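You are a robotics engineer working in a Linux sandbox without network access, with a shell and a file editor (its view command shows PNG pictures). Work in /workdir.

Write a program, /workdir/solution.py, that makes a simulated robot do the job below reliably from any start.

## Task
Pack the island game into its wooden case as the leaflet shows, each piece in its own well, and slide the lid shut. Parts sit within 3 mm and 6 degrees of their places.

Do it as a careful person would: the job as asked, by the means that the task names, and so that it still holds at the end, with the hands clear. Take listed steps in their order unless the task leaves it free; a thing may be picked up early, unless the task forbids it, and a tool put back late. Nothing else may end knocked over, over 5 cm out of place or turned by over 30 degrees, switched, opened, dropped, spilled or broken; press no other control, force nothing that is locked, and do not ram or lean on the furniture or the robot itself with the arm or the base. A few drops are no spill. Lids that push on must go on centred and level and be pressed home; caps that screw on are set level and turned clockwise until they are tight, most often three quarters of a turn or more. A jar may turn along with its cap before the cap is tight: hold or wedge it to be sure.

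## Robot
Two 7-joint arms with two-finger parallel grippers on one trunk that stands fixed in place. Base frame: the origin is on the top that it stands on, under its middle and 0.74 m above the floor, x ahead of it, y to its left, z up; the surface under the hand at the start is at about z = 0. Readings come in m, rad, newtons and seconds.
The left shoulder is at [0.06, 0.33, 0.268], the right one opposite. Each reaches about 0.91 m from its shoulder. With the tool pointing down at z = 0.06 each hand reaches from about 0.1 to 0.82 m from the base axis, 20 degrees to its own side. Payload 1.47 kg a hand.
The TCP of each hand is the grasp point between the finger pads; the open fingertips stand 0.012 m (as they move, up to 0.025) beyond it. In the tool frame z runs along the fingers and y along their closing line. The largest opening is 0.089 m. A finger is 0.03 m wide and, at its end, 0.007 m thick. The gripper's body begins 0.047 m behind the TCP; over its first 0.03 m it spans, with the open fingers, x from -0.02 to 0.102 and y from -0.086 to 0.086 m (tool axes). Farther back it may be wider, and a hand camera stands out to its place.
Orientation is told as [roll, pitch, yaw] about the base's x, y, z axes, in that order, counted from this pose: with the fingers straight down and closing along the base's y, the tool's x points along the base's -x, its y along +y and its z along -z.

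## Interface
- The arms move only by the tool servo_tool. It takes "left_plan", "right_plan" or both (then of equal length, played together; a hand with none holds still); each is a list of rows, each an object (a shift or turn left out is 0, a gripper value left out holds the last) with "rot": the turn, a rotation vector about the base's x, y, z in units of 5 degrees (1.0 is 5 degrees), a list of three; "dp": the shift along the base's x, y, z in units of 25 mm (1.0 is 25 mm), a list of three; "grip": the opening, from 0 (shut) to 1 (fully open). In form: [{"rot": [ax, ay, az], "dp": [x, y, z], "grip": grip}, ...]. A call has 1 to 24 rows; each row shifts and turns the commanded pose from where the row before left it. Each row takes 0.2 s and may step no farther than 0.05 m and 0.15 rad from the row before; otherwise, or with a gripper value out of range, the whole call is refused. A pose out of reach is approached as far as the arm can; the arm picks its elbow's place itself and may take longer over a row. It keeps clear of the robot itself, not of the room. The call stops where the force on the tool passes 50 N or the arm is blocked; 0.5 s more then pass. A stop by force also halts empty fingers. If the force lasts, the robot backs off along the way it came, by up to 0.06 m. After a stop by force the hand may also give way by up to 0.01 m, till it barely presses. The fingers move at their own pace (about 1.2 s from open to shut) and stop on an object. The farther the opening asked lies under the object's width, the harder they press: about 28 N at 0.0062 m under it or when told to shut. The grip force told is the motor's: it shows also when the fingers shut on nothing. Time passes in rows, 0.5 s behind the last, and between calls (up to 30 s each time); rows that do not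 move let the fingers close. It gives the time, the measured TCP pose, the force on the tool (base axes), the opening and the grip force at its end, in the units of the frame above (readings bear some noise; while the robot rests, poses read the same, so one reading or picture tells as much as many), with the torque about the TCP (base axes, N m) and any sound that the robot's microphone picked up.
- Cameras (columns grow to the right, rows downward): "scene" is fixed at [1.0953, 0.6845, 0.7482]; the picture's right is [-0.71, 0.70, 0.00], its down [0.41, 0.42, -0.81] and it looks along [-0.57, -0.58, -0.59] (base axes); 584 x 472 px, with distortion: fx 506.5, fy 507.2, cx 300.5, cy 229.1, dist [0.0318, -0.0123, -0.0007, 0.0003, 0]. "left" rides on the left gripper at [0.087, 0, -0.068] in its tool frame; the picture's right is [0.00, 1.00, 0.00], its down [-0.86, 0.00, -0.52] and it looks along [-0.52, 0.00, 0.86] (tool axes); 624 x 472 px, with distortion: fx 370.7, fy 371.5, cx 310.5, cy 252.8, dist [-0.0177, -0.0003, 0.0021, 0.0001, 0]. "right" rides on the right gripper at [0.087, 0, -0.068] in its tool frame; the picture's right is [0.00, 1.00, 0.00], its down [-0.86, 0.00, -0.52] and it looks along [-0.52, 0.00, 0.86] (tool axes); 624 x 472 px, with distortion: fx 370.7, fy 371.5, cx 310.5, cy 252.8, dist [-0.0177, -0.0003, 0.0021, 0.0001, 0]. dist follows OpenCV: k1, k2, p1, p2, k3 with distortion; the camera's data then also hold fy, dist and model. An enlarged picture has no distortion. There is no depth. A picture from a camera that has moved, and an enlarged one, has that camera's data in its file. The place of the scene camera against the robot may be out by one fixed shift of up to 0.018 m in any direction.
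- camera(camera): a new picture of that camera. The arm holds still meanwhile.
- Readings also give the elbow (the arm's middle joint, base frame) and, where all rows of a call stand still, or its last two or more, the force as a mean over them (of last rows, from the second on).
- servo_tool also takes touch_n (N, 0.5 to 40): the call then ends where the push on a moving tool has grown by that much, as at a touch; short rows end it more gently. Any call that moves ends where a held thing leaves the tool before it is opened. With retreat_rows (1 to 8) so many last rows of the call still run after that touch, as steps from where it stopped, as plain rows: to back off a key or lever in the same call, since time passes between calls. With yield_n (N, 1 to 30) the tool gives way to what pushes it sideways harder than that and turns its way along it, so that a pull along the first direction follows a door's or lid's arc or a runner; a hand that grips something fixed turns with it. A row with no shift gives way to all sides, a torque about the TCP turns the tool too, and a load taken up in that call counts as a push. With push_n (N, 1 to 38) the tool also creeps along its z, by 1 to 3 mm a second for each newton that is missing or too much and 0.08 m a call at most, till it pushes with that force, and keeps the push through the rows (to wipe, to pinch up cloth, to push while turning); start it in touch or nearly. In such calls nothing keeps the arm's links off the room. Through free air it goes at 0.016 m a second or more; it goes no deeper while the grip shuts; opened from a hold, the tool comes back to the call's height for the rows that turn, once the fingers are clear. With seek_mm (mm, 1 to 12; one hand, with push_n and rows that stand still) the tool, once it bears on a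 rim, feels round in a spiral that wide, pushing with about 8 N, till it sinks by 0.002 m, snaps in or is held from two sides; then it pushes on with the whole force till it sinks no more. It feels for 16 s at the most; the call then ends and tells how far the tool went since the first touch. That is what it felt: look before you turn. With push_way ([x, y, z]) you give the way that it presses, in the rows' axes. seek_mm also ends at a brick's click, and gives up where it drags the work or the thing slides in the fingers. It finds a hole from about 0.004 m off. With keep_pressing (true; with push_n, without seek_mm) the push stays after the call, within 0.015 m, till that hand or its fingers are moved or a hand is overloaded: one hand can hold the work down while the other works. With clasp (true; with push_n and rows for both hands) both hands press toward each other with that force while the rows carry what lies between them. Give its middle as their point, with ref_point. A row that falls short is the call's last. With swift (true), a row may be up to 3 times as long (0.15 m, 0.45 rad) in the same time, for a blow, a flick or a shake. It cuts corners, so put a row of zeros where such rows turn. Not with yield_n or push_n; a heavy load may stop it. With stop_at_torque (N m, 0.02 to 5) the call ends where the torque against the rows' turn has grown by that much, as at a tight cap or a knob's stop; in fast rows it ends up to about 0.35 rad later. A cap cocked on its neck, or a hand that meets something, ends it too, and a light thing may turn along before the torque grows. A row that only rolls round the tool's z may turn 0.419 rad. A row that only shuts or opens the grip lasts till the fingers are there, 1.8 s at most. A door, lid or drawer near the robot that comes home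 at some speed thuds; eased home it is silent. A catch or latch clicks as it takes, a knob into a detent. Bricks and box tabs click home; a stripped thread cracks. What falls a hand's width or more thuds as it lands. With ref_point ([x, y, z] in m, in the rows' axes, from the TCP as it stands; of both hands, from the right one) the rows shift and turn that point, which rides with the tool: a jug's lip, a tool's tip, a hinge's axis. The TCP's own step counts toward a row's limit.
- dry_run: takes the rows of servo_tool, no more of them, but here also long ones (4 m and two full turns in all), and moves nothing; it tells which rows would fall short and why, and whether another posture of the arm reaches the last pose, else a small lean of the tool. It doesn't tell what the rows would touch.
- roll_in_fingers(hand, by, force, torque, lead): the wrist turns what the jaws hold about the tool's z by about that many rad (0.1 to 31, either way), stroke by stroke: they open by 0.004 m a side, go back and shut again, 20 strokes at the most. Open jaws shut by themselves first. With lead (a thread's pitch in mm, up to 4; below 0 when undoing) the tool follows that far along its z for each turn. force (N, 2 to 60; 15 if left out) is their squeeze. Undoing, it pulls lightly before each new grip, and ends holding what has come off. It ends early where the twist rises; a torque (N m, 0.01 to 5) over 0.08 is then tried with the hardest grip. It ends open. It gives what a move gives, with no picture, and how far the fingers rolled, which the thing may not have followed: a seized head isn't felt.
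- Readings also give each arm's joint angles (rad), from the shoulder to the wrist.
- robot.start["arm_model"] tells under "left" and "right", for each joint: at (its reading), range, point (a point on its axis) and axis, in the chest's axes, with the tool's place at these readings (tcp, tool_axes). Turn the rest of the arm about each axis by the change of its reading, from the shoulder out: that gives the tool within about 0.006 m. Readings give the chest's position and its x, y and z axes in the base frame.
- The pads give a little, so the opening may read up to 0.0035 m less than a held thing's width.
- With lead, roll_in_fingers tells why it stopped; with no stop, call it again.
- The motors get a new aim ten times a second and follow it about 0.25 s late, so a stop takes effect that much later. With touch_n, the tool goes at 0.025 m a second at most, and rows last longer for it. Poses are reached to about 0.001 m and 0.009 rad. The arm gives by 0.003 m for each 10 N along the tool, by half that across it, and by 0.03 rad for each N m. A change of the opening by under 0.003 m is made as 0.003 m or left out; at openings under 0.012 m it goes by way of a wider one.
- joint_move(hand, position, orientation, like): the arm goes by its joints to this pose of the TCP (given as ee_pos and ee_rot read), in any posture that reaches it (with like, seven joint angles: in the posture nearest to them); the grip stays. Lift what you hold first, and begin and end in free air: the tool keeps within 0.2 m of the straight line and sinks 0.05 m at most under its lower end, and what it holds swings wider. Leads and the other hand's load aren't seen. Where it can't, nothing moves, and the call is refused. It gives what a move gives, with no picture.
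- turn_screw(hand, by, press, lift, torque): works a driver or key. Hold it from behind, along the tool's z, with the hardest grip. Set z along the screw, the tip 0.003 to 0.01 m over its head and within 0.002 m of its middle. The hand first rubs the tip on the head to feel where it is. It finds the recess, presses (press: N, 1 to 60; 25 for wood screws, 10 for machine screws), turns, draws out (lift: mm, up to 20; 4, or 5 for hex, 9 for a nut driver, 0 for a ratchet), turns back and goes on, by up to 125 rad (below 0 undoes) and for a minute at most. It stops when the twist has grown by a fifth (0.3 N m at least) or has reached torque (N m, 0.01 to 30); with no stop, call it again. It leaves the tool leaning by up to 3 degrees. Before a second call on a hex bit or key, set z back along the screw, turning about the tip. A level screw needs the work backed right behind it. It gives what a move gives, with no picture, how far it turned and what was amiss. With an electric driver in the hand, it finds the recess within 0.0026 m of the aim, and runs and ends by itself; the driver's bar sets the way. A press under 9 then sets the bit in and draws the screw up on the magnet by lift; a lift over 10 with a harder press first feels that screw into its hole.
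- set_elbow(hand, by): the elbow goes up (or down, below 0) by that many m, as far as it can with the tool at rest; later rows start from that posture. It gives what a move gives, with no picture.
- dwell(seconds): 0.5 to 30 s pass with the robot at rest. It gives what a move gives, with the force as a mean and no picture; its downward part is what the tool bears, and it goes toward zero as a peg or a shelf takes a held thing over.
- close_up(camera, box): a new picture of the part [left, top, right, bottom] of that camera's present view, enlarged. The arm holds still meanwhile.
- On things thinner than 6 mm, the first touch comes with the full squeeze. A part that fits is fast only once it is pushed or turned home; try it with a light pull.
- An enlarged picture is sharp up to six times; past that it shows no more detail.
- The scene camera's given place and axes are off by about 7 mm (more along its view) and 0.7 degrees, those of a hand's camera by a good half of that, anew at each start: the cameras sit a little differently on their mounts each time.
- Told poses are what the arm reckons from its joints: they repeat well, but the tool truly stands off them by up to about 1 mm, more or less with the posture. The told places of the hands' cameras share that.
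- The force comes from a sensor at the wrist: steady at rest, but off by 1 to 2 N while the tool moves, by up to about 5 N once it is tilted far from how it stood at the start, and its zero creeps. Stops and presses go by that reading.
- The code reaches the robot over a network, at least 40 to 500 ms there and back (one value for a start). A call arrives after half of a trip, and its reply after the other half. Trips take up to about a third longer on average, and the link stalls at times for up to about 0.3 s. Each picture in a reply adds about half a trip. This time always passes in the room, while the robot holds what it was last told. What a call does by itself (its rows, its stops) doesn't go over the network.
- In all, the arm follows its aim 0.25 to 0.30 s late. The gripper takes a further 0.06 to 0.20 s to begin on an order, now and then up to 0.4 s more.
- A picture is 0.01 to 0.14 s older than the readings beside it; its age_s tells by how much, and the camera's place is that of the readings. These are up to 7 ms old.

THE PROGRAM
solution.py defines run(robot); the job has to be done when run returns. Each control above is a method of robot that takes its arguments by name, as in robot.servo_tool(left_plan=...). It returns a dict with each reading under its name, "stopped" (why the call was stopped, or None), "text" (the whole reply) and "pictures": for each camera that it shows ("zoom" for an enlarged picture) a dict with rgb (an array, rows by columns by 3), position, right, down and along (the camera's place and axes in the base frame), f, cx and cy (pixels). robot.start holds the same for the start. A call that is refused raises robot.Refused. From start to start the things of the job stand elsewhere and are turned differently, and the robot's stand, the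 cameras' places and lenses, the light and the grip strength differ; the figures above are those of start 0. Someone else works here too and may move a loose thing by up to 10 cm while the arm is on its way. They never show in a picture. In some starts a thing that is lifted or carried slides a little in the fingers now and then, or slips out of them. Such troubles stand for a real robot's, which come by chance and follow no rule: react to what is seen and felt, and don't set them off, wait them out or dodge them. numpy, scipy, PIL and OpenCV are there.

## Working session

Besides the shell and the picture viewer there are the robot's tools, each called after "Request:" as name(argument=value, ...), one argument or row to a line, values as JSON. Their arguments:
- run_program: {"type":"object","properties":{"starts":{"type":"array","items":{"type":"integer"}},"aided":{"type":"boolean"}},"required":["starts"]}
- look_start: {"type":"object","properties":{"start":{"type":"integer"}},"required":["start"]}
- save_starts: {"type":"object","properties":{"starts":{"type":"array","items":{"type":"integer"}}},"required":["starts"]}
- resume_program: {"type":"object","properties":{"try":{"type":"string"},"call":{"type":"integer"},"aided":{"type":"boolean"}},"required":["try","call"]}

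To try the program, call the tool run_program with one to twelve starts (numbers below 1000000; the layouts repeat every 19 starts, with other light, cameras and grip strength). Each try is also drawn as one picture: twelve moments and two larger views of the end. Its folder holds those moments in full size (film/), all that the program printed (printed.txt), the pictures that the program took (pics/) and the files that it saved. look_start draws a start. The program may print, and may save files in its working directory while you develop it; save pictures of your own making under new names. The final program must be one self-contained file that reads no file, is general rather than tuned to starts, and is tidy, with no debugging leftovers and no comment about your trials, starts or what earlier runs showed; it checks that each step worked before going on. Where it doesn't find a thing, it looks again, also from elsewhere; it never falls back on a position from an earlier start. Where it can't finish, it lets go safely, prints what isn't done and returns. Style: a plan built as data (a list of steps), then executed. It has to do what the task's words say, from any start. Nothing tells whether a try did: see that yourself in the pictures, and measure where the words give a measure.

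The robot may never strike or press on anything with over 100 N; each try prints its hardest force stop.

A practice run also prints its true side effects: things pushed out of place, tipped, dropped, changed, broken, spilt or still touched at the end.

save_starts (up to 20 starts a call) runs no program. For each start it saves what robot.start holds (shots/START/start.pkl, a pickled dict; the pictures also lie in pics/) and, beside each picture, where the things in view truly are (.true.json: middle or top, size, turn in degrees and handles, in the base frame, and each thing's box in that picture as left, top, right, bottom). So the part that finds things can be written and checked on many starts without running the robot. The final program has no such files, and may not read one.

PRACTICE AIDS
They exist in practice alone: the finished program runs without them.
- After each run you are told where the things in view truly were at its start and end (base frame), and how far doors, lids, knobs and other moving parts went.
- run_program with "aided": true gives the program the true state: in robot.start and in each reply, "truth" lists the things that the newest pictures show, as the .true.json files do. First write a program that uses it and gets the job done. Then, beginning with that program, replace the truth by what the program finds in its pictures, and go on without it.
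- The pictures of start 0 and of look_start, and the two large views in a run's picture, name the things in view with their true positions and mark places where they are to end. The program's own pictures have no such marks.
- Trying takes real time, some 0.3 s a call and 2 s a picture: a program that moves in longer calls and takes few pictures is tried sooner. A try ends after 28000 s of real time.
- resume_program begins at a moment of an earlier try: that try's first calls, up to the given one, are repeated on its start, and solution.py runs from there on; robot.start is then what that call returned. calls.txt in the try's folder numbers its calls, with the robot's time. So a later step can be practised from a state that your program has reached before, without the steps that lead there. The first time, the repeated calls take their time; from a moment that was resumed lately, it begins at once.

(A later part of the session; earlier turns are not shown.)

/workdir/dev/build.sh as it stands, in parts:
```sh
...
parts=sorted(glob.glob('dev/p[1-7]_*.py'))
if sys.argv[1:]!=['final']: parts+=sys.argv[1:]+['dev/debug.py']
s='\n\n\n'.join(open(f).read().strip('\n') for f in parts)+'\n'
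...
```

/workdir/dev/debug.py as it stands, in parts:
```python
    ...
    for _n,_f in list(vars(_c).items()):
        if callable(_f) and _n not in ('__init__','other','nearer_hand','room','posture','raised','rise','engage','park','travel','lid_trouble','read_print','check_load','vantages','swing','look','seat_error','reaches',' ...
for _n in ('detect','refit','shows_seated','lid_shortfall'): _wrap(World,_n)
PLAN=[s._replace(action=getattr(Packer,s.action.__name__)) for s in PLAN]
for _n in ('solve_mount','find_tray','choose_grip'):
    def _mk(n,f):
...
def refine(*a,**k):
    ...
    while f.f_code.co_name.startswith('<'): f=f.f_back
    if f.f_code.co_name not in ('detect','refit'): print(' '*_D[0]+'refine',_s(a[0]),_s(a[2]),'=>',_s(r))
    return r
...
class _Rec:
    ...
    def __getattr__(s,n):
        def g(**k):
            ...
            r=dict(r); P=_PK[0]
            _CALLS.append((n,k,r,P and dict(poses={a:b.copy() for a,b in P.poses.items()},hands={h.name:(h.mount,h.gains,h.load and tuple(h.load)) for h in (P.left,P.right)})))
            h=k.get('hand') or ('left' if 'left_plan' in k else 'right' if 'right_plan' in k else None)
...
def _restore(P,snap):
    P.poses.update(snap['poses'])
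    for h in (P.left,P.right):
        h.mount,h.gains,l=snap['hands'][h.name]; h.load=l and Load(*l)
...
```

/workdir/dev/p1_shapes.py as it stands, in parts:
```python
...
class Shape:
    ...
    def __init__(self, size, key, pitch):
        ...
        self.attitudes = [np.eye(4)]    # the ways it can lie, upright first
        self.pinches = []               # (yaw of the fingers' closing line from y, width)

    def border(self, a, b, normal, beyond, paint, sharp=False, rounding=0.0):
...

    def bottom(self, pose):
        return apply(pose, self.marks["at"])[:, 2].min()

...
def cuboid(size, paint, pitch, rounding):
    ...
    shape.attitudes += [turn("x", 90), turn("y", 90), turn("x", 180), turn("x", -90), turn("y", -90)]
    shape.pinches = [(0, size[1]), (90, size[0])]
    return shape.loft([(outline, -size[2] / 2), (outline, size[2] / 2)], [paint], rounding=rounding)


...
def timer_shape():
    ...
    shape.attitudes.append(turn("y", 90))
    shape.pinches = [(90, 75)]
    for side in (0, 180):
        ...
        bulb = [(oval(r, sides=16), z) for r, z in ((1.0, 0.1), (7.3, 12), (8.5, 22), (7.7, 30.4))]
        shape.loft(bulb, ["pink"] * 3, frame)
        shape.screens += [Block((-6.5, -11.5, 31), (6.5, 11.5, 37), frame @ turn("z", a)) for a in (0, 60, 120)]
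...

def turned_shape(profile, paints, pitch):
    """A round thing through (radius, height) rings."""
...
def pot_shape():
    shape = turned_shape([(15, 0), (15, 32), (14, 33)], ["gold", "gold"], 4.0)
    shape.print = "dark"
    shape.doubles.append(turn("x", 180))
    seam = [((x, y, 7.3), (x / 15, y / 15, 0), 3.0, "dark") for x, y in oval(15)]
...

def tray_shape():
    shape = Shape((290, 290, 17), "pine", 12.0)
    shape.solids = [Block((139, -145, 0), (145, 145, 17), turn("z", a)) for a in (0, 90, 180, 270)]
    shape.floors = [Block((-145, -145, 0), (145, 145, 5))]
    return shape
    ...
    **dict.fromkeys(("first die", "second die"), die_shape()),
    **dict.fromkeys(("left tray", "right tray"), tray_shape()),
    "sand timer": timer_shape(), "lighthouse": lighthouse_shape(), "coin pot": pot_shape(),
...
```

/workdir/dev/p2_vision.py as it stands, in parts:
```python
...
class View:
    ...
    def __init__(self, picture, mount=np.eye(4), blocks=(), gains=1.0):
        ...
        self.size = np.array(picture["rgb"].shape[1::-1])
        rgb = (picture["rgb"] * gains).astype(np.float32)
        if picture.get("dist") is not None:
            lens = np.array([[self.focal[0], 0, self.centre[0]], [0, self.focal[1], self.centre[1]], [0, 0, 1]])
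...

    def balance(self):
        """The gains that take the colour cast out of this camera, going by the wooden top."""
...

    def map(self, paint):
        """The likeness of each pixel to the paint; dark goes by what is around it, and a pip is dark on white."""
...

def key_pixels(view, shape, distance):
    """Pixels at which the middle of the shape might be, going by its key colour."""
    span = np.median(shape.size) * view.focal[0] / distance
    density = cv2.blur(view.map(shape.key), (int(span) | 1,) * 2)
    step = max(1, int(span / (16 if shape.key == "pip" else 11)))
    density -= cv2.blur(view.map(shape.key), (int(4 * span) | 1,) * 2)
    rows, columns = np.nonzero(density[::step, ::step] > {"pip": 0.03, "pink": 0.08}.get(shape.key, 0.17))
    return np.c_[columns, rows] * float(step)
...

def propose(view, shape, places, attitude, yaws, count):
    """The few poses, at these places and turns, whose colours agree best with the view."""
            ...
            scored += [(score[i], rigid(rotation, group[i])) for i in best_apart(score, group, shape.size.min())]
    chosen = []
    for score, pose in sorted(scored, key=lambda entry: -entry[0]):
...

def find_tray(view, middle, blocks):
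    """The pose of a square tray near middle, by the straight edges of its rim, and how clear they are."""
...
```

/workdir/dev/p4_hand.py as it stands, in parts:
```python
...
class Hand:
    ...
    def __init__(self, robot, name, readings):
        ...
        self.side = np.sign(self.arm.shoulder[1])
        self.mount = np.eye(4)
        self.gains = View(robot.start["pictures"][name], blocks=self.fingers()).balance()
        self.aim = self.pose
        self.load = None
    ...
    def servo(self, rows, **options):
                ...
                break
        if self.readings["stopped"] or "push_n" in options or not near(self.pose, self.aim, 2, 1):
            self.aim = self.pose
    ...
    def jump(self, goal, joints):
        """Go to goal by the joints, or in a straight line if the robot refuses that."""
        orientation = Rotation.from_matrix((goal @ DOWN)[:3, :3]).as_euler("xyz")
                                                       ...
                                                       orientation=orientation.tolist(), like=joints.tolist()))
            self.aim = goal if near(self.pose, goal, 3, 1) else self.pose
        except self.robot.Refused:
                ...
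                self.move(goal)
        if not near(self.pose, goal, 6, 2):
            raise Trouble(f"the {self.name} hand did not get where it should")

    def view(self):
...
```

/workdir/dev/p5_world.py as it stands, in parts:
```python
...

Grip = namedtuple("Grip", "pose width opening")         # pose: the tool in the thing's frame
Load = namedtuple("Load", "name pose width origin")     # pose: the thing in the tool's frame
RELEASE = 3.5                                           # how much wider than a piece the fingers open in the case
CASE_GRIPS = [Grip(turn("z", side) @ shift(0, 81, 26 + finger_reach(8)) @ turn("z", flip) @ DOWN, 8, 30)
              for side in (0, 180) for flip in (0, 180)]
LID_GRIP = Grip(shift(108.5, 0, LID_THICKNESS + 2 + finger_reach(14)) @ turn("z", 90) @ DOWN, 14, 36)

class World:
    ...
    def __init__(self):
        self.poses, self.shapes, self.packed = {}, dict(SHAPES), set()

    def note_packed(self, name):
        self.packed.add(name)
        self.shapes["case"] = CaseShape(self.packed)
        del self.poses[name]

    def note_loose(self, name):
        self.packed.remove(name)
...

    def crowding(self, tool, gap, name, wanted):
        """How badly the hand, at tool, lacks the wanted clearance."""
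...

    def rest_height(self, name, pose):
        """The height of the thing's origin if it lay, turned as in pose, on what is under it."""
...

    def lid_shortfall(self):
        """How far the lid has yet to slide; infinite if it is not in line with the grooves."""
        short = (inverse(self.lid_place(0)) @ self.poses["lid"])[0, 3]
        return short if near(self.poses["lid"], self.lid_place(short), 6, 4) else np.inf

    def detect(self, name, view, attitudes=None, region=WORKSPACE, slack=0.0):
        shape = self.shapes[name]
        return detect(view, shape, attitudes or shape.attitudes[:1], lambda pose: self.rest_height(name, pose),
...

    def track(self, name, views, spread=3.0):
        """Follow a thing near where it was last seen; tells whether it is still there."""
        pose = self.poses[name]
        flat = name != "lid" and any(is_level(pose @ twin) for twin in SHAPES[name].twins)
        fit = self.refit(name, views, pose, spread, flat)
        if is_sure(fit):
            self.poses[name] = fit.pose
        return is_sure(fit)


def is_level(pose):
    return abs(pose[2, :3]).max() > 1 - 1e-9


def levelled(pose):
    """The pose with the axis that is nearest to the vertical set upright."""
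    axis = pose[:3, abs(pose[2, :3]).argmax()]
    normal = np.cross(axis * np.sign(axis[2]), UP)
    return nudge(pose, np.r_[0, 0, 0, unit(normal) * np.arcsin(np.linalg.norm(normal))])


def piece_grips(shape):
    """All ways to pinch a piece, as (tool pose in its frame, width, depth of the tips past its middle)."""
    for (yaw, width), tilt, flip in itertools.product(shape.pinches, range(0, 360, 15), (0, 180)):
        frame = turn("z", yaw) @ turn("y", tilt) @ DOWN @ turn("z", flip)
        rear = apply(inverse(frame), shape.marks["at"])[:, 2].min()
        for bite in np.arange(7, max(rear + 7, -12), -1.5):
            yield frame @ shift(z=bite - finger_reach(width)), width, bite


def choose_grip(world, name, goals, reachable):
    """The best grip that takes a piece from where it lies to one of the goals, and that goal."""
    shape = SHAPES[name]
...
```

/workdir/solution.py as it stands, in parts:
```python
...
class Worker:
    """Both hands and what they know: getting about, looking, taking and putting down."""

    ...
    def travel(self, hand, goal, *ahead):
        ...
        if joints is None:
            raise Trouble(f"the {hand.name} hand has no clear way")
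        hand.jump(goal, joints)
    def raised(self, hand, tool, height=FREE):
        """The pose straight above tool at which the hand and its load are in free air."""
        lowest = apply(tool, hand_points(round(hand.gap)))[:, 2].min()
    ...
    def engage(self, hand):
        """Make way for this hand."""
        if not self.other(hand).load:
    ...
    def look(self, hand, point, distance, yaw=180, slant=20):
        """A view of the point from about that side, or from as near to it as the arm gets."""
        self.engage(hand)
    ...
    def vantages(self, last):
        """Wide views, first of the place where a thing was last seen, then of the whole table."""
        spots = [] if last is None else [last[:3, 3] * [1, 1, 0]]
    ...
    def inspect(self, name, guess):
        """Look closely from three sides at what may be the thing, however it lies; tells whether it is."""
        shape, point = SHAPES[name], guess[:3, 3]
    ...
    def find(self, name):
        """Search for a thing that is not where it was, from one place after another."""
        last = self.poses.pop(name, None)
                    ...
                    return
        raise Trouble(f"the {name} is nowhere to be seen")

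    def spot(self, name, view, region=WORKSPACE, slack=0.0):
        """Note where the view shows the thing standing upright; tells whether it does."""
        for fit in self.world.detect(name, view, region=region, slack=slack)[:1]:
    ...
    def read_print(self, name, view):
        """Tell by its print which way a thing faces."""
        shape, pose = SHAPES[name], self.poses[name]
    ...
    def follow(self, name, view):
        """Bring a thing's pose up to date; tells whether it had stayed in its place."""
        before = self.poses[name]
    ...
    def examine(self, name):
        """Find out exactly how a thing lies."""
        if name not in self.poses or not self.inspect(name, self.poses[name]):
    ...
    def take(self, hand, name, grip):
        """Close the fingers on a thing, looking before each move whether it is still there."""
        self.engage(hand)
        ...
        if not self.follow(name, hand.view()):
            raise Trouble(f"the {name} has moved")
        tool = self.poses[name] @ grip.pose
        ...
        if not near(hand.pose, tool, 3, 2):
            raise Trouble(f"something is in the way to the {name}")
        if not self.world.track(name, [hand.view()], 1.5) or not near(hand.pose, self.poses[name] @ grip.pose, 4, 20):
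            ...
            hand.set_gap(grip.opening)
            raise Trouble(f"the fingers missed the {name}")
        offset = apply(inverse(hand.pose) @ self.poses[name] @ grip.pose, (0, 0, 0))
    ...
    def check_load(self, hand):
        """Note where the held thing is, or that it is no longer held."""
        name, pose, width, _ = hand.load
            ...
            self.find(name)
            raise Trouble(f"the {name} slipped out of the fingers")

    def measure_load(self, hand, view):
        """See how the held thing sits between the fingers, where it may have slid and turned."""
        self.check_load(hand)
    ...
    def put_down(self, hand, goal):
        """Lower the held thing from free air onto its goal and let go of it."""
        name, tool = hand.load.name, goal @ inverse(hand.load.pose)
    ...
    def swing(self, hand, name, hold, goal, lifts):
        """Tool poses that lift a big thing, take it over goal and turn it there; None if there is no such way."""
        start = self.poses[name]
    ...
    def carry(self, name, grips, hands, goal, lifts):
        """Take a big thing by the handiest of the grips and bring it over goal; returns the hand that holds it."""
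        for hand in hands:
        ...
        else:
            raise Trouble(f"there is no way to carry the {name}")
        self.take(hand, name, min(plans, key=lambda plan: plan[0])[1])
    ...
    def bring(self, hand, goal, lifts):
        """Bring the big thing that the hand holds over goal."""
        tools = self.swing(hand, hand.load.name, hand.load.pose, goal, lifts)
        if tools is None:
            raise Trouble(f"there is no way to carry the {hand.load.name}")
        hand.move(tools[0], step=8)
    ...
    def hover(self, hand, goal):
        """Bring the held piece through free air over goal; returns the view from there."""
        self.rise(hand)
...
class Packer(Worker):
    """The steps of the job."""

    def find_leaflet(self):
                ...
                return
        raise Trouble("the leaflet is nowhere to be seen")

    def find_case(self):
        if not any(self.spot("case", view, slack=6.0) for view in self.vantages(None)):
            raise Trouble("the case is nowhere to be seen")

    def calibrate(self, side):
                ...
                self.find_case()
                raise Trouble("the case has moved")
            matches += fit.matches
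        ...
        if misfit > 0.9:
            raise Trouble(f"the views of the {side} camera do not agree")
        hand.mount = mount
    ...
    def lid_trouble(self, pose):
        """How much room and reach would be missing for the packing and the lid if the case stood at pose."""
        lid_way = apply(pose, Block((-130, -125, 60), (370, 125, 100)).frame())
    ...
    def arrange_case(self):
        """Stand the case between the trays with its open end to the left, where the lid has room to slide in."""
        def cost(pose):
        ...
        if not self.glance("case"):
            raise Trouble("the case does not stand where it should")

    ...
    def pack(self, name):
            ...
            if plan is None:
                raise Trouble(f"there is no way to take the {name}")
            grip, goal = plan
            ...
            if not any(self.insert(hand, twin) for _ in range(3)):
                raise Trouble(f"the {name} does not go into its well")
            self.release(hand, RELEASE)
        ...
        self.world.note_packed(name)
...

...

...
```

View /workdir/dev/m.png

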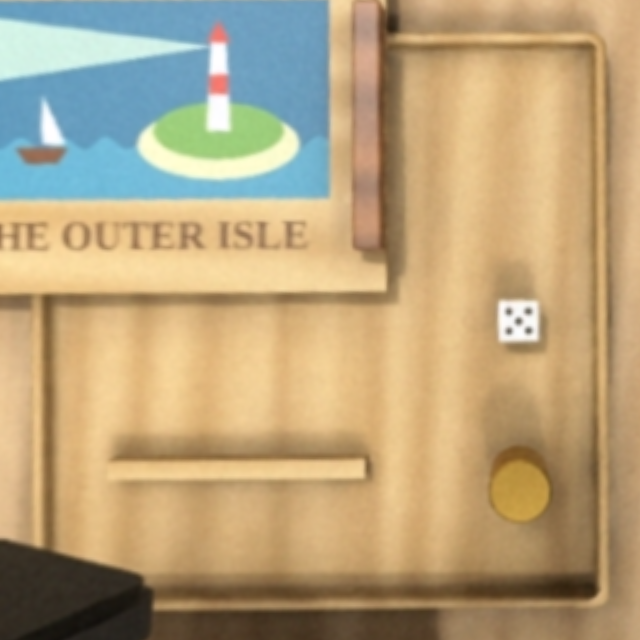

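```bash
cd /workdir && mkdir -p dev/old && cp dev/p?_*.py dev/old/ && python3 - <<'E'
def sub(f,a,b):
    s=open(f).read(); assert s.count(a)==1,(f,a,s.count(a)); open(f,'w').write(s.replace(a,b))
def span(f,a,b,new):
    s=open(f).read(); i=s.index(a); j=s.index(b,i) if b else len(s); open(f,'w').write(s[:i]+new+s[j:])
open('dev/ed.py','w').write('''def sub(f,a,b):
    s=open(f).read(); assert s.count(a)==1,(f,a,s.count(a)); open(f,'w').write(s.replace(a,b))
def span(f,a,b,new):
    s=open(f).read(); i=s.index(a); j=s.index(b,i) if b else len(s); open(f,'w').write(s[:i]+new+s[j:])
P1,P2,P3,P4,P5,P6,P7=['dev/'+n+'.py' for n in 'p1_shapes p2_vision p3_arm p4_hand p5_world p6_job p7_plan'.split()]
''')
f='dev/p1_shapes.py'
sub(f,"        self.pinches = []               # (yaw of the fingers' closing line from y, width)\n","        self.pinches = []\n")
sub(f,'''    def bottom(self, pose):''','''    def pinch(self, frame, width, x, z):
        """Note that fingers closing along the y of frame find this width over these ranges of its x and z."""
        self.pinches.append((frame, width, grid(np.linspace(*x, 15), [0], np.linspace(*z, 15))))

    def bottom(self, pose):''')
sub(f,'''    shape.pinches = [(0, size[1]), (90, size[0])]
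''','''    for frame in (np.eye(4), turn("z", 90), turn("x", 90)):
        x, y, z = abs(apply(frame, size)).round() / 2
        shape.pinch(frame, 2 * y, (rounding - x, x - rounding), (rounding - z, z - rounding))
''')
span(f,'    shape.pinches = [(90, 75)]','        shape.loft(bulb','''    shape.pinch(turn("z", 90), 75, (-10, 10), (-10, 10))
    shape.pinch(turn("x", 90), 24, (30, 37), (-6, 6))
    shape.pinch(np.eye(4), 22, (-14, 14), (0, 0))
    for side in (0, 180):
        frame = turn("z", side) @ turn("y", 90) @ turn("z", 90)
        cap = oval(13.86, sides=6)
        shape.loft([(cap, 29.4), (cap, 37.5)], ["walnut"], frame, 1.6)
        bulb = [(oval(r, sides=16), z) for r, z in ((1.5, 0.1), (8, 12.3), (8.5, 22), (8, 29.3))]
''')
span(f,'def turned_shape','    shape.print = "dark"\n    shape.doubles.append','''def turned_shape(width, height, profile, paints, pitch):
    """A round thing through (radius, height) rings."""
    shape = Shape((width, width, height), paints[-1], pitch)
    shape.round, shape.twins = True, [turn("z", yaw) for yaw in range(0, 360, 15)]
    shape.attitudes.append(turn("x", 90))
    return shape.loft([(oval(radius), z - height / 2) for radius, z in profile], paints)


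def lighthouse_shape():
    profile = [(9.7, 0), (9.6, 13.8), (8.6, 22.9), (7.8, 32.5), (8.9, 32.8), (0.6, 41.25)]
    shape = turned_shape(20, 41, profile, ["chalk", "red", "chalk", "red", "red"], 3.5)
    shape.pinch(np.eye(4), 19.5, (0, 0), (-19, 12))
    shape.marks = shape.marks[~np.isin(shape.marks["at"][:, 2] + 20.5, (32.5, 41.25))]
    shape.screens = [Block((-6, -6, 12.2), (6, 6, 12.4), turn("z", yaw)) for yaw in (0, 30, 60)]
    return shape


def pot_shape():
    shape = turned_shape(30, 33, [(14.6, 0), (15, 31.4), (14.1, 32.5)], ["gold", "gold"], 4.0)
    shape.pinch(np.eye(4), 30, (0, 0), (-15, 15))
    shape.pinch(turn("x", 90), 33, (-10, 10), (-10, 10))
''')
span(f,'def tray_shape','    shape.floors = [Block((-145','''def tray_shape(bars=()):
    shape = Shape((290, 290, 17), "pine", 12.0)
    shape.solids = [Block((139, -145, 0), (145, 145, 17), turn("z", a)) for a in (0, 90, 180, 270)]
    shape.solids += [Block((-106, y - 6, 0), (25, y + 6, 17)) for y in bars]
''')
sub(f,'''    **dict.fromkeys(("left tray", "right tray"), tray_shape()),''','''    "left tray": tray_shape(bars=(-75, 75)), "right tray": tray_shape(),''')

f='dev/p2_vision.py'
sub(f,'''        rgb = (picture["rgb"] * gains).astype(np.float32)
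''','''        unclipped = 1 - (picture["rgb"] / 255) ** 6
        rgb = (picture["rgb"] * (1 + (gains - 1) * unclipped)).astype(np.float32)
''')
span(f,'    def balance(self):','    def map(self','''    def balance(self, case):
        """The gains that would take the colour cast out of this view, going by the grey insert of the case."""
        spots, _ = facing_spots(self, SHAPES["case"], case)
        points = apply(case, spots["at"][spots["paint"] == "grey"])
        a, b, _ = tones(np.median(self.sample(self.project(points[self.sees(points)])[None])[0], axis=0))
        return np.exp([0.015 - a, 0.0, b - 0.035])

''')
sub(f,'''def key_pixels(view, shape, distance):
    """Pixels at which the middle of the shape might be, going by its key colour."""
    span = np.median(shape.size) * view.focal[0] / distance
    density = cv2.blur(view.map(shape.key), (int(span) | 1,) * 2)
    step = max(1, int(span / (16 if shape.key == "pip" else 11)))
    density -= cv2.blur(view.map(shape.key), (int(4 * span) | 1,) * 2)
''','''def key_density(view, shape, span):
    """How much more of the shape's key colour there is within span of each pixel than farther around."""
    key = view.map(shape.key)
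    return cv2.blur(key, (int(span) | 1,) * 2) - cv2.blur(key, (int(4 * span) | 1,) * 2)


def key_pixels(view, shape, distance):
    """Pixels at which the middle of the shape might be, going by its key colour."""
    span = np.median(shape.size) * view.focal[0] / distance
    density, step = key_density(view, shape, span), max(1, int(span / (16 if shape.key == "pip" else 11)))
''')
sub(f,'''def find_tray(view''','''def tumble(views, shape, middle, blocks):
    """The best fit of a piece that lies near middle, turned in any way."""
    places = middle * [1, 1, 0] + grid(range(-36, 37, 3), range(-36, 37, 3), range(8, 84, 3))
    support = 0.0
    for view in views:
        density = key_density(view, shape, np.median(shape.size) * view.focal[0] / np.linalg.norm(view.eye - middle))
        columns, rows = np.clip(view.project(places), 0, view.size - 1).astype(int).T
        support += np.sqrt(density[rows, columns].clip(0))
    places = places[np.argsort(-support)[:150]]
    starts = [start for rotation in Rotation.random(400, random_state=0).as_matrix()
              for score in [sum(colour_score(view, shape, rotation, places, blocks) for view in views)]
              for start in [(score.max(), rigid(rotation, places[score.argmax()]))]]
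    starts.sort(key=lambda start: -start[0])
    basis = freedom(3, 3, 3, 12, 12, 12)
    return max((refine(views, shape, pose, basis, blocks, (1.0, 0.6, 0.3)) for _, pose in starts[:24]), key=merit)


def find_tray(view''')
span(f,'def propose','    chosen = []','''def colour_score(view, shape, rotation, places, blocks=()):
    """How well the colours in the view agree with the turned shape at each of these neighbouring places."""
    middle = rigid(rotation, places.mean(0))
    spots, areas = facing_spots(view, shape, middle)
    if blocks:
        areas = areas * view.sees(apply(middle, spots["at"]), blocks)
    pixels = view.project(places[:, None] + spots["at"] @ rotation.T)
    framed = ((pixels >= 0) & (pixels < view.size)).all(-1)
    halo = view.project(places[:, None] + surround(shape, rotation, middle[:3, 3] - view.eye))
    spill = view.lookup(np.full(halo.shape[1], shape.key), halo).mean(1, keepdims=True)
    gain = (view.lookup(spots["paint"], pixels) - 0.3 - 0.7 * spill) * framed
    return gain @ areas / np.sqrt(areas.sum() + 1)


def propose(view, shape, places, attitude, yaws, count):
    """The few poses, at these places and turns, whose colours agree best with the view."""
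    scored = []
    cells = np.floor(places[:, :2] / (2 * shape.size.max()))
    for cell in np.unique(cells, axis=0):
        group = places[(cells == cell).all(1)]
        for yaw in yaws:
            rotation = (turn("z", yaw) @ attitude)[:3, :3]
            score = colour_score(view, shape, rotation, group)
            scored += [(score[i], rigid(rotation, group[i])) for i in best_apart(score, group, shape.size.min())]
''')

f='dev/p4_hand.py'
sub(f,'''        self.mount = np.eye(4)
        self.gains = View(robot.start["pictures"][name], blocks=self.fingers()).balance()
''','''        self.mount, self.gains = np.eye(4), np.ones(3)
        self.offsets = [0.0]            # where along the tool's y the camera has seen the middle of held things
''')
sub(f,"not near(self.pose, self.aim, 2, 1)","not near(self.pose, self.aim, 5, 2)")
sub(f,"self.aim = goal if near(self.pose, goal, 3, 1) else self.pose","self.aim = goal if near(self.pose, goal, 5, 2) and not self.readings[\"stopped\"] else self.pose")
sub(f,'''        """Go to goal by the joints, or in a straight line if the robot refuses that."""''','''        """Go to goal by the joints, or in a straight line if the robot refuses that; tells whether it got there."""''')
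sub(f,'''        if not near(self.pose, goal, 6, 2):
            raise Trouble(f"the {self.name} hand did not get where it should")
''','''        return near(self.pose, goal, 6, 2)
''')

f='dev/p5_world.py'
span(f,'Grip = namedtuple','LID_GRIP','''Grip = namedtuple("Grip", "pose width opening")         # pose: the tool in the thing's frame
Load = namedtuple("Load", "name pose width origin")     # pose: the thing in the tool's frame
RELEASE = 3.5                                           # how much wider than a piece the fingers open in the case
CASE_GRIPS = [Grip(turn("z", side) @ shift(0, 81, 28 + finger_reach(8)) @ turn("z", flip) @ DOWN, 8, 20)
              for side in (0, 180) for flip in (0, 180)]
''')
sub(f,'''        self.poses, self.shapes, self.packed = {}, dict(SHAPES), set()
''','''        self.poses, self.shapes, self.packed = {}, dict(SHAPES), set()
        self.lost = {}                  # the last known poses of things that have to be searched for
        self.failed_grips = []

    def note_lost(self, name):
        if name in self.poses:
            self.lost[name] = self.poses.pop(name)
''')
span(f,'    def crowding','    def rest_height','''    def crowding(self, tools, gap, name, wanted=3.0):
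        """How badly the hand lacks the wanted clearance at each of these poses; infinite where it does not fit."""
        points = hand_points(gap) @ tools[:, :3, :3].transpose(0, 2, 1) + tools[:, None, :3, 3]
        low, high = points.min(0) - wanted, points.max(0) + wanted
        clearances = [points[..., 2].min(1)]
        for solid in self.walls(name) + self.floors(name):
            corners = solid.corners()
            close = ((low < corners.max(0)) & (high > corners.min(0))).all(1)
            if close.any():
                clearances.append(solid.distance(points[:, close]).min(1))
        lack = np.maximum(wanted - np.array(clearances), 0)
        return np.where(lack.max(0) > wanted + 0.5, np.inf, (lack ** 2).sum(0))

    def free_spots(self, name):
        """The roomiest places on the floors of the trays, where a piece can be set down."""
        spots = []
        for tray in (tray for tray in ("right tray", "left tray") if tray in self.poses):
            places = apply(self.poses[tray], grid(range(-100, 101, 10), range(-100, 101, 10), [5]))
            room = np.min([wall.distance(places + 10 * UP) for wall in self.walls(name)], axis=0)
            for _ in range(2):
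                if room.max() > np.linalg.norm(SHAPES[name].size) / 2 + 5:
                    spots.append(places[room.argmax()])
                    room[np.linalg.norm(places - spots[-1], axis=1) < 70] = 0
        return spots

    def case_grips(self):
        """The grips on the case's walls that the packed pieces leave room for."""
        pieces = [SHAPES[name].solids[0].at(seat_in_case(name)) for name in self.packed]
        return [grip for grip in CASE_GRIPS
                if all(piece.distance(apply(grip.pose, hand_points(grip.opening))).min() > 1 for piece in pieces)]

''')
span(f,'    def lid_shortfall','    def detect','''    def lid_shortfall(self):
        """How far the lid has yet to slide; infinite if its nose is not in line with the grooves."""
        lid = inverse(self.lid_place(0)) @ self.poses["lid"]
        x, y, z = apply(lid, (-115.5, 0, 0))
        return x + 115.5 if abs(y) < 6 and abs(z) < 7 and abs(heading(lid)) < 5 else np.inf

''')
span(f,'    def track','def levelled','''    def track(self, name, views, spread=3.0):
        """Follow a thing near where it was last seen; returns the merit of the fit, or 0 if it is not there."""
        fit = self.refit(name, views, self.poses[name], spread, flat=name != "lid")
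        if not is_sure(fit):
            return 0.0
        self.poses[name] = fit.pose
        return merit(fit)

    def locate(self, name, views, guess):
        """Work out from views from several sides how a thing lies near guess; tells whether it is there."""
        shape, blocks, middle = SHAPES[name], self.screens(name), guess[:3, 3]
        guesses = [guess] + [fit.pose for view in views
                             for fit in self.detect(name, view, shape.attitudes, Block(middle - 35, middle + 35))[:2]]
        fit = max((self.refit(name, views, pose, 4.0 if name in WELLS else 12.0, False) for pose in guesses), key=merit)
        if name in WELLS and merit(fit) < 0.8:
            fit = max(fit, tumble(views, shape, middle, blocks), key=merit)
        pose = by_print(views, shape, fit.pose, blocks, shape.doubles)
        fit = max(fit._replace(pose=pose), self.refit(name, views, pose, 2.0, False), key=merit)
        if merit(fit) < 0.6:
            return False
        pose = fit.pose
        if shape.round:
            pose = pose @ turn("z", np.degrees(np.arctan2(-pose[2, 0], pose[2, 1])))
        if name != "lid" and near(pose, levelled(pose), 1, 200 / shape.size.max()):
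            pose = levelled(pose)
            if abs(pose[2, 3] - self.rest_height(name, pose)) < 2.5:
                pose[2, 3] = self.rest_height(name, pose)
        self.poses[name] = pose
        return True


''')
span(f,'def piece_grips',None,'''def way_out(tool):
    """The direction nearest to straight up that leads along the fingers' pads."""
    return unit(UP - tool[:3, 1] * tool[2, 1])


@functools.lru_cache(maxsize=None)
def piece_grips(shape):
    """For each direction from which a piece can be pinched: its width, tool poses in its frame and their costs."""
    grips, places = [], grid((0, -4.5, 4.5, -10, 10, -16, 16, -23, 23), np.arange(7, -30, -1.5))
    for (frame, width, patch), tilt, flip in itertools.product(shape.pinches, range(0, 360, 15), (0, 180)):
        axes = turn("y", tilt) @ DOWN @ turn("z", flip)
        x, _, z = apply(inverse(axes), patch).T
        firm = [(offset, bite) for offset, bite in places
                for held in [(abs(x - offset) < 13.5) & (bite - 36 < z) & (z < bite - 2.5)]
                if held.any() and np.hypot(x[held].std(), z[held].std()) > 3.5]
        if firm:
            tools = [frame @ axes @ shift(offset, 0, bite - finger_reach(width)) for offset, bite in firm]
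            grips.append((width, np.array(tools), np.array([(7 - bite + abs(offset)) / 2 for offset, bite in firm])))
    return grips


def choose_grip(world, name, goals, reachable):
    """The best grip that takes a piece from where it lies to one of the goals, and that goal; None if there is none.

    Of the piece's like poses, the one that the grip refers to is noted in the world.
    """
    twins, grips = SHAPES[name].twins, piece_grips(SHAPES[name])
    poses = [world.poses[name] @ twin for twin in twins] + goals

    @functools.lru_cache(maxsize=None)
    def hindrance(way, place, play):
        width, tools, _ = grips[way]
        tools = poses[place] @ tools
        costs = world.crowding(tools, min(width + play, OPEN), name)
        if abs(tools[0, 2, 1]) > 0.1:
            costs += world.crowding(shift(*20 * way_out(tools[0])) @ tools, min(width + play, OPEN), name)
        for failed in world.failed_grips:
            if near(tools[0], failed, 60, 20):
                costs += 15 * (np.linalg.norm(tools[:, :3, 3] - failed[:3, 3], axis=1) < 8)
        return costs + (0 if costs.min() < np.inf and reachable(tools[costs.argmin()]) else np.inf)

    options = []
    for way, (_, tools, _) in enumerate(grips):
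        angles = [(place, tool_yaw(tool), lean(tool @ DOWN)) for place, tool in enumerate(poses @ tools[0])]
        angles = [angle for angle in angles if angle[2] < 66]
        options += [((abs(wrap(end - 180)) + abs(wrap(end - start))) / 60 + (first + last) / 15, way, lying, goal)
                    for lying, start, first in angles if lying < len(twins)
                    for goal, end, last in angles if goal >= len(twins)]
    best, least, limit = None, np.inf, np.inf
    for awkwardness, way, lying, goal in sorted(options):
        if awkwardness > min(least, limit):
            break
        width, tools, costs = grips[way]
        if best is None and hindrance(way, lying, RELEASE).min() == np.inf:
            continue
        costs = costs + awkwardness + hindrance(way, goal, RELEASE)
        for play in (16, 8, RELEASE):
            if costs.min() + (16 - play) / 2 < least:
                total = costs + (16 - play) / 2 + hindrance(way, lying, play)
                if total.min() < least:
                    least, limit = total.min(), min(limit, awkwardness + 3)
                    best = poses[lying], Grip(tools[total.argmin()], width, min(width + play, OPEN)), poses[goal]
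    if best is None:
        return None
    world.poses[name] = best[0]
    return best[1:]
''')
E
cat > dev/p6_job.py <<'E'
# ----------------------------------------------------------------------- job

FREE = 76.0                                          # height above which the way is clear
MIDDLE = np.array([480.0, 0.0, 0.0])                 # where both hands reach well
SWIVELS = (0.0, -0.3, 0.3, -0.6, 0.6, -0.9, 0.9)
CASE_LIFTS, LID_LIFTS = (10, 28, 45, 62), (72, 110, 150)
LID_CLEAR, LID_FED = 246.0, 190.0                    # the lid's way to go from outside the case, and once fed in


class Worker:
    """Both hands and what they know: getting about, looking, taking and putting down."""

    def __init__(self, robot):
        readings = dict(robot.start)
        self.hands = self.left, self.right = [Hand(robot, name, readings) for name in ("left", "right")]
        self.world = World()
        self.poses = self.world.poses

    # Getting about

    def other(self, hand):
        return self.left if hand is self.right else self.right

    def nearer_hand(self, point):
        return self.left if point[1] > 80 else self.right

    def room(self, hand, joints, other_joints):
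        """How far the arm keeps from the leaflet and, less margins, from the other arm and the things below."""
        tool, balls = hand.arm.layout(joints)
        arm, other = hand.arm, self.other(hand).arm
        gaps = [(cdist(balls, other.layout(other_joints)[1]) - arm.radii[:, None] - other.radii).min() - 30,
                (balls[:, 2] - arm.radii)[arm.carriers < 6].min() - FREE]
        if "leaflet" in self.poses:
            card = SHAPES["leaflet"].solids[0].at(self.poses["leaflet"])
            gaps += [(card.distance(balls) - arm.radii).min(), card.distance(apply(tool, hand_points(OPEN))).min()]
        return min(gaps)

    def posture(self, hand, poses, start=None):
        """Joint angles for the first pose that leave room at all the poses, or None.

        With start, also on the way from those angles; without, the other arm counts as parked.
        """
        other = self.other(hand)
        other_joints = other.arm.solve(other.parking) if start is None else other.joints
        best, most = None, 5.0
        for swivel in SWIVELS:
            postures = [hand.arm.solve(pose, swivel) for pose in poses]
            if all(joints is not None for joints in postures) and np.ptp(postures, axis=0).max() < 2:
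                way = [] if start is None else np.linspace(start, postures[0], 9)[2:-1]
                room = min(self.room(hand, joints, other_joints) for joints in [*way, *postures])
                if room > most:
                    best, most = postures[0], room + 2
                if most > 35:
                    break
        return best

    def lowest(self, hand, tool):
        """The height of the lowest point of the hand and its load, with the hand at tool."""
        points = [hand_points(round(hand.gap))]
        if hand.load:
            points += [solid.at(hand.load.pose).corners() for solid in SHAPES[hand.load.name].solids]
        return apply(tool, np.vstack(points))[:, 2].min()

    def raised(self, hand, tool, height=FREE):
        """The pose straight above tool at which the hand and its load are in free air."""
        return shift(z=max(0.0, height - self.lowest(hand, tool))) @ tool

    def travel(self, hand, goal, *ahead):
        """Go to goal without sagging on the way, in a posture that also suits the poses ahead."""
        joints = self.posture(hand, [goal, *ahead], hand.joints)
        if joints is None:
            raise Trouble(f"the {hand.name} hand has no clear way")
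        heights = [self.lowest(hand, hand.arm.layout(on_way)[0]) for on_way in np.linspace(hand.joints, joints, 12)]
        sag = min(heights[0], heights[-1], FREE) - min(heights)
        hop = shift(z=sag if sag > 3 else 0)
        if sag > 3:
            hand.move(hop @ hand.aim)
        arrived = hand.jump(hop @ goal, joints)
        self.check_load(hand)
        if not arrived:
            raise Trouble(f"the {hand.name} hand did not get where it should")
        if sag > 3:
            hand.move(goal)

    def rise(self, hand):
        goal = self.raised(hand, hand.pose)
        if not near(goal, hand.pose, 3, 1):
            hand.move(goal, step=18)
        self.check_load(hand)

    def park(self, hand):
        if not near(hand.pose, hand.parking, 10, 5):
            self.rise(hand)
            self.travel(hand, hand.parking)

    def engage(self, hand):
        """Make way for this hand."""
        if not self.other(hand).load:
            self.park(self.other(hand))
        self.rise(hand)

    # Looking

    def look(self, hand, point, distance, yaw=180, slant=20):
        """A view of the point from about that side, or from as near to it as the arm gets."""
        self.engage(hand)
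        for swing, tip in sorted(grid((0, -20, 20, -45, 45), (0, -15, 15, -30)).tolist(), key=np.linalg.norm):
            goal = self.raised(hand, gaze(point, distance, yaw + swing, slant + tip), FREE + 15)
            if self.posture(hand, [goal], hand.joints) is not None:
                if not near(hand.pose, goal, 5, 2):
                    self.travel(hand, goal)
                break
        if not hand.load and hand.gap < OPEN - 5:
            hand.set_gap(OPEN)
        return hand.view()

    def looker(self, point):
        """The hand to look at a point with: one that holds a piece, one that holds nothing big, or the nearer."""
        for hand in self.hands:
            if hand.load:
                return hand if hand.load.name in WELLS else self.other(hand)
        return self.nearer_hand(point)

    def vantages(self, last):
        """Wide views, first of the place where a thing was last seen, then of the whole table."""
        spots = [] if last is None else [last[:3, 3] * [1, 1, 0]]
        spots += sorted((MIDDLE + [0, y, 0] for y in (0, -320, 380)),
                        key=lambda spot: 0 if last is None else abs(spot[1] - last[1, 3]))
        for yaw, slant, distance in ((180, 12, 340), (110, 32, 380), (250, 32, 380)):
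            for spot in spots:
                yield self.look(self.looker(spot), spot, distance, yaw, slant)

    def inspect(self, name, guess):
        """Look closely from three sides at what may be the thing, however it lies; tells whether it is."""
        point, distance, views = guess[:3, 3], 170 + SHAPES[name].size.max() / 2, []
        for yaw in (90, 270, 180):
            eyes = {slant: (gaze(point, distance, yaw, slant) @ CAMERA)[:3, 3] for slant in (32, 22, 12, 2)}
            slant = next((slant for slant, eye in eyes.items() if name not in WELLS
                          or not any(wall.hides(point - 6 * UP, eye) for wall in self.world.walls(name))), 10)
            views.append(self.look(self.looker(point), point, distance, yaw, slant))
        return self.world.locate(name, views, guess)

    def find(self, name):
        """Search for a thing that is not where it was, from one place after another."""
        self.world.note_lost(name)
        rejected = []
        for number, view in enumerate(self.vantages(self.world.lost.get(name))):
            fits = [fit for fit in self.world.detect(name, view, SHAPES[name].attitudes)
                    if merit(fit) > 0.55 - 0.015 * number and not any(near(fit.pose, pose, 15, 180) for pose in rejected)]
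            if fits:
                if self.inspect(name, fits[0].pose):
                    return
                rejected.append(fits[0].pose)
        raise Trouble(f"the {name} is nowhere to be seen")

    def spot(self, name, view, region=WORKSPACE, slack=0.0):
        """Note where the view shows the thing standing upright; tells whether it does."""
        for fit in self.world.detect(name, view, region=region, slack=slack)[:1]:
            if merit(fit) > 0.62 and fit.edges > 0.58:
                self.poses[name] = fit.pose
                self.read_print(name, view)
                return True
        return False

    def read_print(self, name, view):
        """Tell by its print which way a thing faces."""
        shape, pose = SHAPES[name], self.poses[name]
        doubles = [double for double in shape.doubles if lean(pose @ double @ inverse(pose)) < 20]
        self.poses[name] = by_print([view], shape, pose, self.world.screens(name), doubles)

    def follow(self, name, view):
        """Bring a thing's pose up to date; tells whether it had stayed in its place."""
        before = self.poses[name]
        if self.world.track(name, [view]):
            return near(before, self.poses[name], 6, 180 if SHAPES[name].round else 12)
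        if name != "case" or not self.spot(name, view):
            self.find(name)
        return False

    def glance(self, name):
        """Look whether a thing is still in its place, and search for it if not; tells whether it was."""
        if name not in self.poses:
            self.find(name)
            return False
        point = self.poses[name][:3, 3]
        distance, yaw, slant = (210, 200, 38) if name in WELLS else (280, 180, 20)
        view = self.look(self.looker(point), point, distance, yaw, slant)
        stayed = self.follow(name, view)
        if stayed and name in WELLS:
            self.read_print(name, view)
            neighbours = [other for other in WELLS if other != name and other in self.poses
                          and near(self.poses[other], self.poses[name], 125, 180)
                          and view.sees(self.poses[other][None, :3, 3], self.world.walls(other), 50)[0]]
            return self.world.track(name, [view]) > 0.66 and all(self.world.track(other, [view]) for other in neighbours)
        return stayed

    def examine(self, name):
        """Find out exactly how a thing lies."""
        if name not in self.poses or not self.inspect(name, self.poses[name]):
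            self.find(name)

    def survey(self, side, names):
        """Find the tray on one side and the named things there."""
        hand, tray = getattr(self, side), side + " tray"
        missing = [tray, *names]
        for distance, yaw, slant in ((430, 180, 10), (350, 180, 36), (380, 130, 36), (380, 230, 36)):
            middle = self.poses.get(tray, shift(MIDDLE[0], self.poses["case"][1, 3] + 320 * hand.side))[:3, 3]
            view = self.look(hand, middle, distance, yaw, slant)
            for name in [name for name in names if name in missing]:
                if (name in self.poses and self.world.track(name, [view]) > 0.6
                        or self.spot(name, view, slack=3.0 * (name == "lid"))):
                    missing.remove(name)
            if tray in missing:
                pose, clearness = find_tray(view, middle, self.world.walls(tray))
                if clearness > 0.68:
                    self.poses[tray] = pose
                    missing.remove(tray)
            if not missing:
                break
        for name in names:
            if name in missing:
                self.examine(name)
            elif name in WELLS and lean(self.poses[name]) < 1:
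                self.poses[name][2, 3] = self.world.rest_height(name, self.poses[name])

    def take_stock(self, known):
        """See where the trays and the loose things are by now, other than the known one."""
        loose = [name for name in [*WELLS, "lid"] if name in self.poses and name != known]
        for hand in self.hands:
            self.survey(hand.name, [name for name in loose if self.nearer_hand(self.poses[name][:3, 3]) is hand])

    # Taking and putting down

    def take(self, hand, name, grip):
        """Close the fingers on a thing, looking before each move whether it is still there."""
        self.engage(hand)
        tool = self.poses[name] @ grip.pose
        lead_in = shift(*20 * way_out(tool))
        self.travel(hand, self.raised(hand, lead_in @ tool, FREE + 12), tool)
        hand.set_gap(grip.opening)
        if not self.follow(name, hand.view()):
            raise Trouble(f"the {name} has moved")
        tool = self.poses[name] @ grip.pose @ shift(y=-np.median(hand.offsets))
        hand.move(self.raised(hand, lead_in @ tool, FREE + 4))
        if hand.move(lead_in @ tool, touch_n=5) is None:
            hand.move(tool, touch_n=4)
        if not near(hand.pose, tool, 3.5, 2):
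            self.world.failed_grips.append(tool)
            raise Trouble(f"something is in the way to the {name}")
        if not self.world.track(name, [hand.view()], 1.5) or not near(hand.pose, self.poses[name] @ grip.pose, 4, 20):
            self.world.failed_grips.append(tool)
            raise Trouble(f"the {name} is not between the fingers")
        hand.set_gap(grip.width - 6 if name in WELLS else 0)
        if not -4 < hand.gap - grip.width < 2.5:
            hand.set_gap(max(grip.opening, hand.gap + RELEASE))
            self.world.failed_grips.append(tool)
            raise Trouble(f"the fingers missed the {name}")
        x, _, z = apply(inverse(hand.pose) @ self.poses[name] @ grip.pose, (0, 0, 0))
        hand.load = Load(name, shift(x, np.median(hand.offsets), z) @ inverse(grip.pose), hand.gap, self.poses[name])

    def check_load(self, hand):
        """Note where the held thing is, or that it is no longer held."""
        if hand.load:
            name, pose, width, _ = hand.load
            self.poses[name] = hand.pose @ pose
            if hand.gap < width - 3:
                hand.load = None
                self.world.note_lost(name)
                raise Trouble(f"the {name} slipped out of the fingers")

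    def measure_load(self, hand, view):
        """See how the held thing sits between the fingers, where it may have slid and turned."""
        def fit_from(pose, *spreads):
            return refine([view], SHAPES[name], pose, freedom(*spreads, frame=tool), self.world.screens(name))

        self.check_load(hand)
        name, tool = hand.load.name, hand.pose
        steady, slid = fit_from(self.poses[name], 0.7, 0.3), fit_from(self.poses[name], 3, 0.3, 4, 0, 8)
        if max(steady.edges, slid.edges) < 0.85:
            starts = [nudge(self.poses[name], np.r_[-drop * way_out(tool), np.radians(pitch) * tool[:3, 1]])
                      for drop, pitch in grid(range(0, 22, 3), (0, -7, 7, -14, 14))]
            slid = max(slid, *(fit_from(pose, 2, 0.3, 2, 0, 4) for pose in starts), key=merit)
            slid = max(slid, fit_from(slid.pose, 2, 0.3, 2, 0, 4), key=merit)
        aside = np.linalg.norm(np.cross((slid.pose - steady.pose)[:3, 3], unit(steady.pose[:3, 3] - view.eye)))
        moved = slid.edges > steady.edges + 0.12 and (aside > 1 or not near(slid.pose, steady.pose, 3, 3))
        fit = slid if moved else steady
        hand.load = hand.load._replace(pose=inverse(tool) @ fit.pose)
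        self.poses[name] = fit.pose
        if name in WELLS and fit.edges > 0.8:
            hand.offsets.append(hand.load.pose[1, 3])

    def release(self, hand, by):
        self.check_load(hand)
        hand.set_gap(hand.gap + by)
        hand.load = None

    def put_down(self, hand, goal):
        """Lower the held thing from free air onto its goal and let go of it."""
        name, tool = hand.load.name, goal @ inverse(hand.load.pose)
        hand.move(shift(z=5) @ tool, touch_n=4)
        if near(hand.pose, tool, 7, 3):
            hand.move(shift(z=-2) @ tool, step=1.5, touch_n=3)
        roomy = self.world.crowding(hand.pose[None], round(hand.gap + 10), name)[0] < np.inf
        self.release(hand, 10 if roomy else RELEASE)
        self.poses[name] = goal
        self.rise(hand)

    def swing(self, hand, name, hold, goal, lifts):
        """Tool poses that lift a big thing, take it over goal and turn it there; None if there is no such way."""
        start = self.poses[name]
        outline = np.vstack([solid.frame() for solid in SHAPES[name].solids])
        short = wrap(heading(goal) - heading(start))
        for angle, lift in itertools.product((short, short - np.copysign(360, short)), lifts):
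            places = [(spot, 0) for spot in np.linspace(start[:2, 3], goal[:2, 3], 3)]
            places += [(goal[:2, 3], part) for part in np.linspace(0, angle, int(abs(angle) / 25) + 2)[1:]]
            poses = [shift(*spot, lift) @ turn("z", heading(start) + part) for spot, part in places]
            tools = [pose @ inverse(hold) for pose in [start, *poses, goal]]
            if (all(self.world.clearances(apply(pose, outline), name)[1:].min() > 8 for pose in poses[1:])
                    and all(self.posture(hand, pair) is not None for pair in zip(tools, tools[1:]))):
                return tools[1:-1]
        return None

    def carry(self, name, grips, hands, goal, lifts):
        """Take a big thing by the handiest of the grips and bring it over goal; returns the hand that holds it."""
        for hand in hands:
            plans = [(self.swing(hand, name, inverse(grip.pose), goal, lifts), grip) for grip in grips]
            plans = [(max(np.linalg.norm(tool[:2, 3] - hand.arm.shoulder[:2]) for tool in tools) + 30 * len(tools),
                      grip) for tools, grip in plans if tools]
            if plans:
                self.take(hand, name, min(plans, key=lambda plan: plan[0])[1])
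                self.bring(hand, goal, lifts)
                return hand
        raise Trouble(f"there is no way to carry the {name}")

    def bring(self, hand, goal, lifts):
        """Bring the big thing that the hand holds over goal."""
        tools = self.swing(hand, hand.load.name, hand.load.pose, goal, lifts)
        if tools is None:
            raise Trouble(f"there is no way to carry the {hand.load.name}")
        hand.move(tools[0], step=8)
        self.check_load(hand)
        for tool in tools[1:]:
            self.travel(hand, tool)

    def hover(self, hand, goal):
        """Bring the held piece through free air over goal; returns the view from there."""
        self.engage(hand)
        tool = goal @ inverse(hand.load.pose)
        self.travel(hand, self.raised(hand, tool), tool)
        view = hand.view()
        self.measure_load(hand, view)
        return view

    def lay(self, hand, goal):
        """Set the held piece down outside its well."""
        self.hover(hand, goal)
        hand.move(self.raised(hand, goal @ inverse(hand.load.pose), FREE - 6))
        self.put_down(hand, goal)


class Packer(Worker):
    """The steps of the job."""

    def __init__(self, robot):
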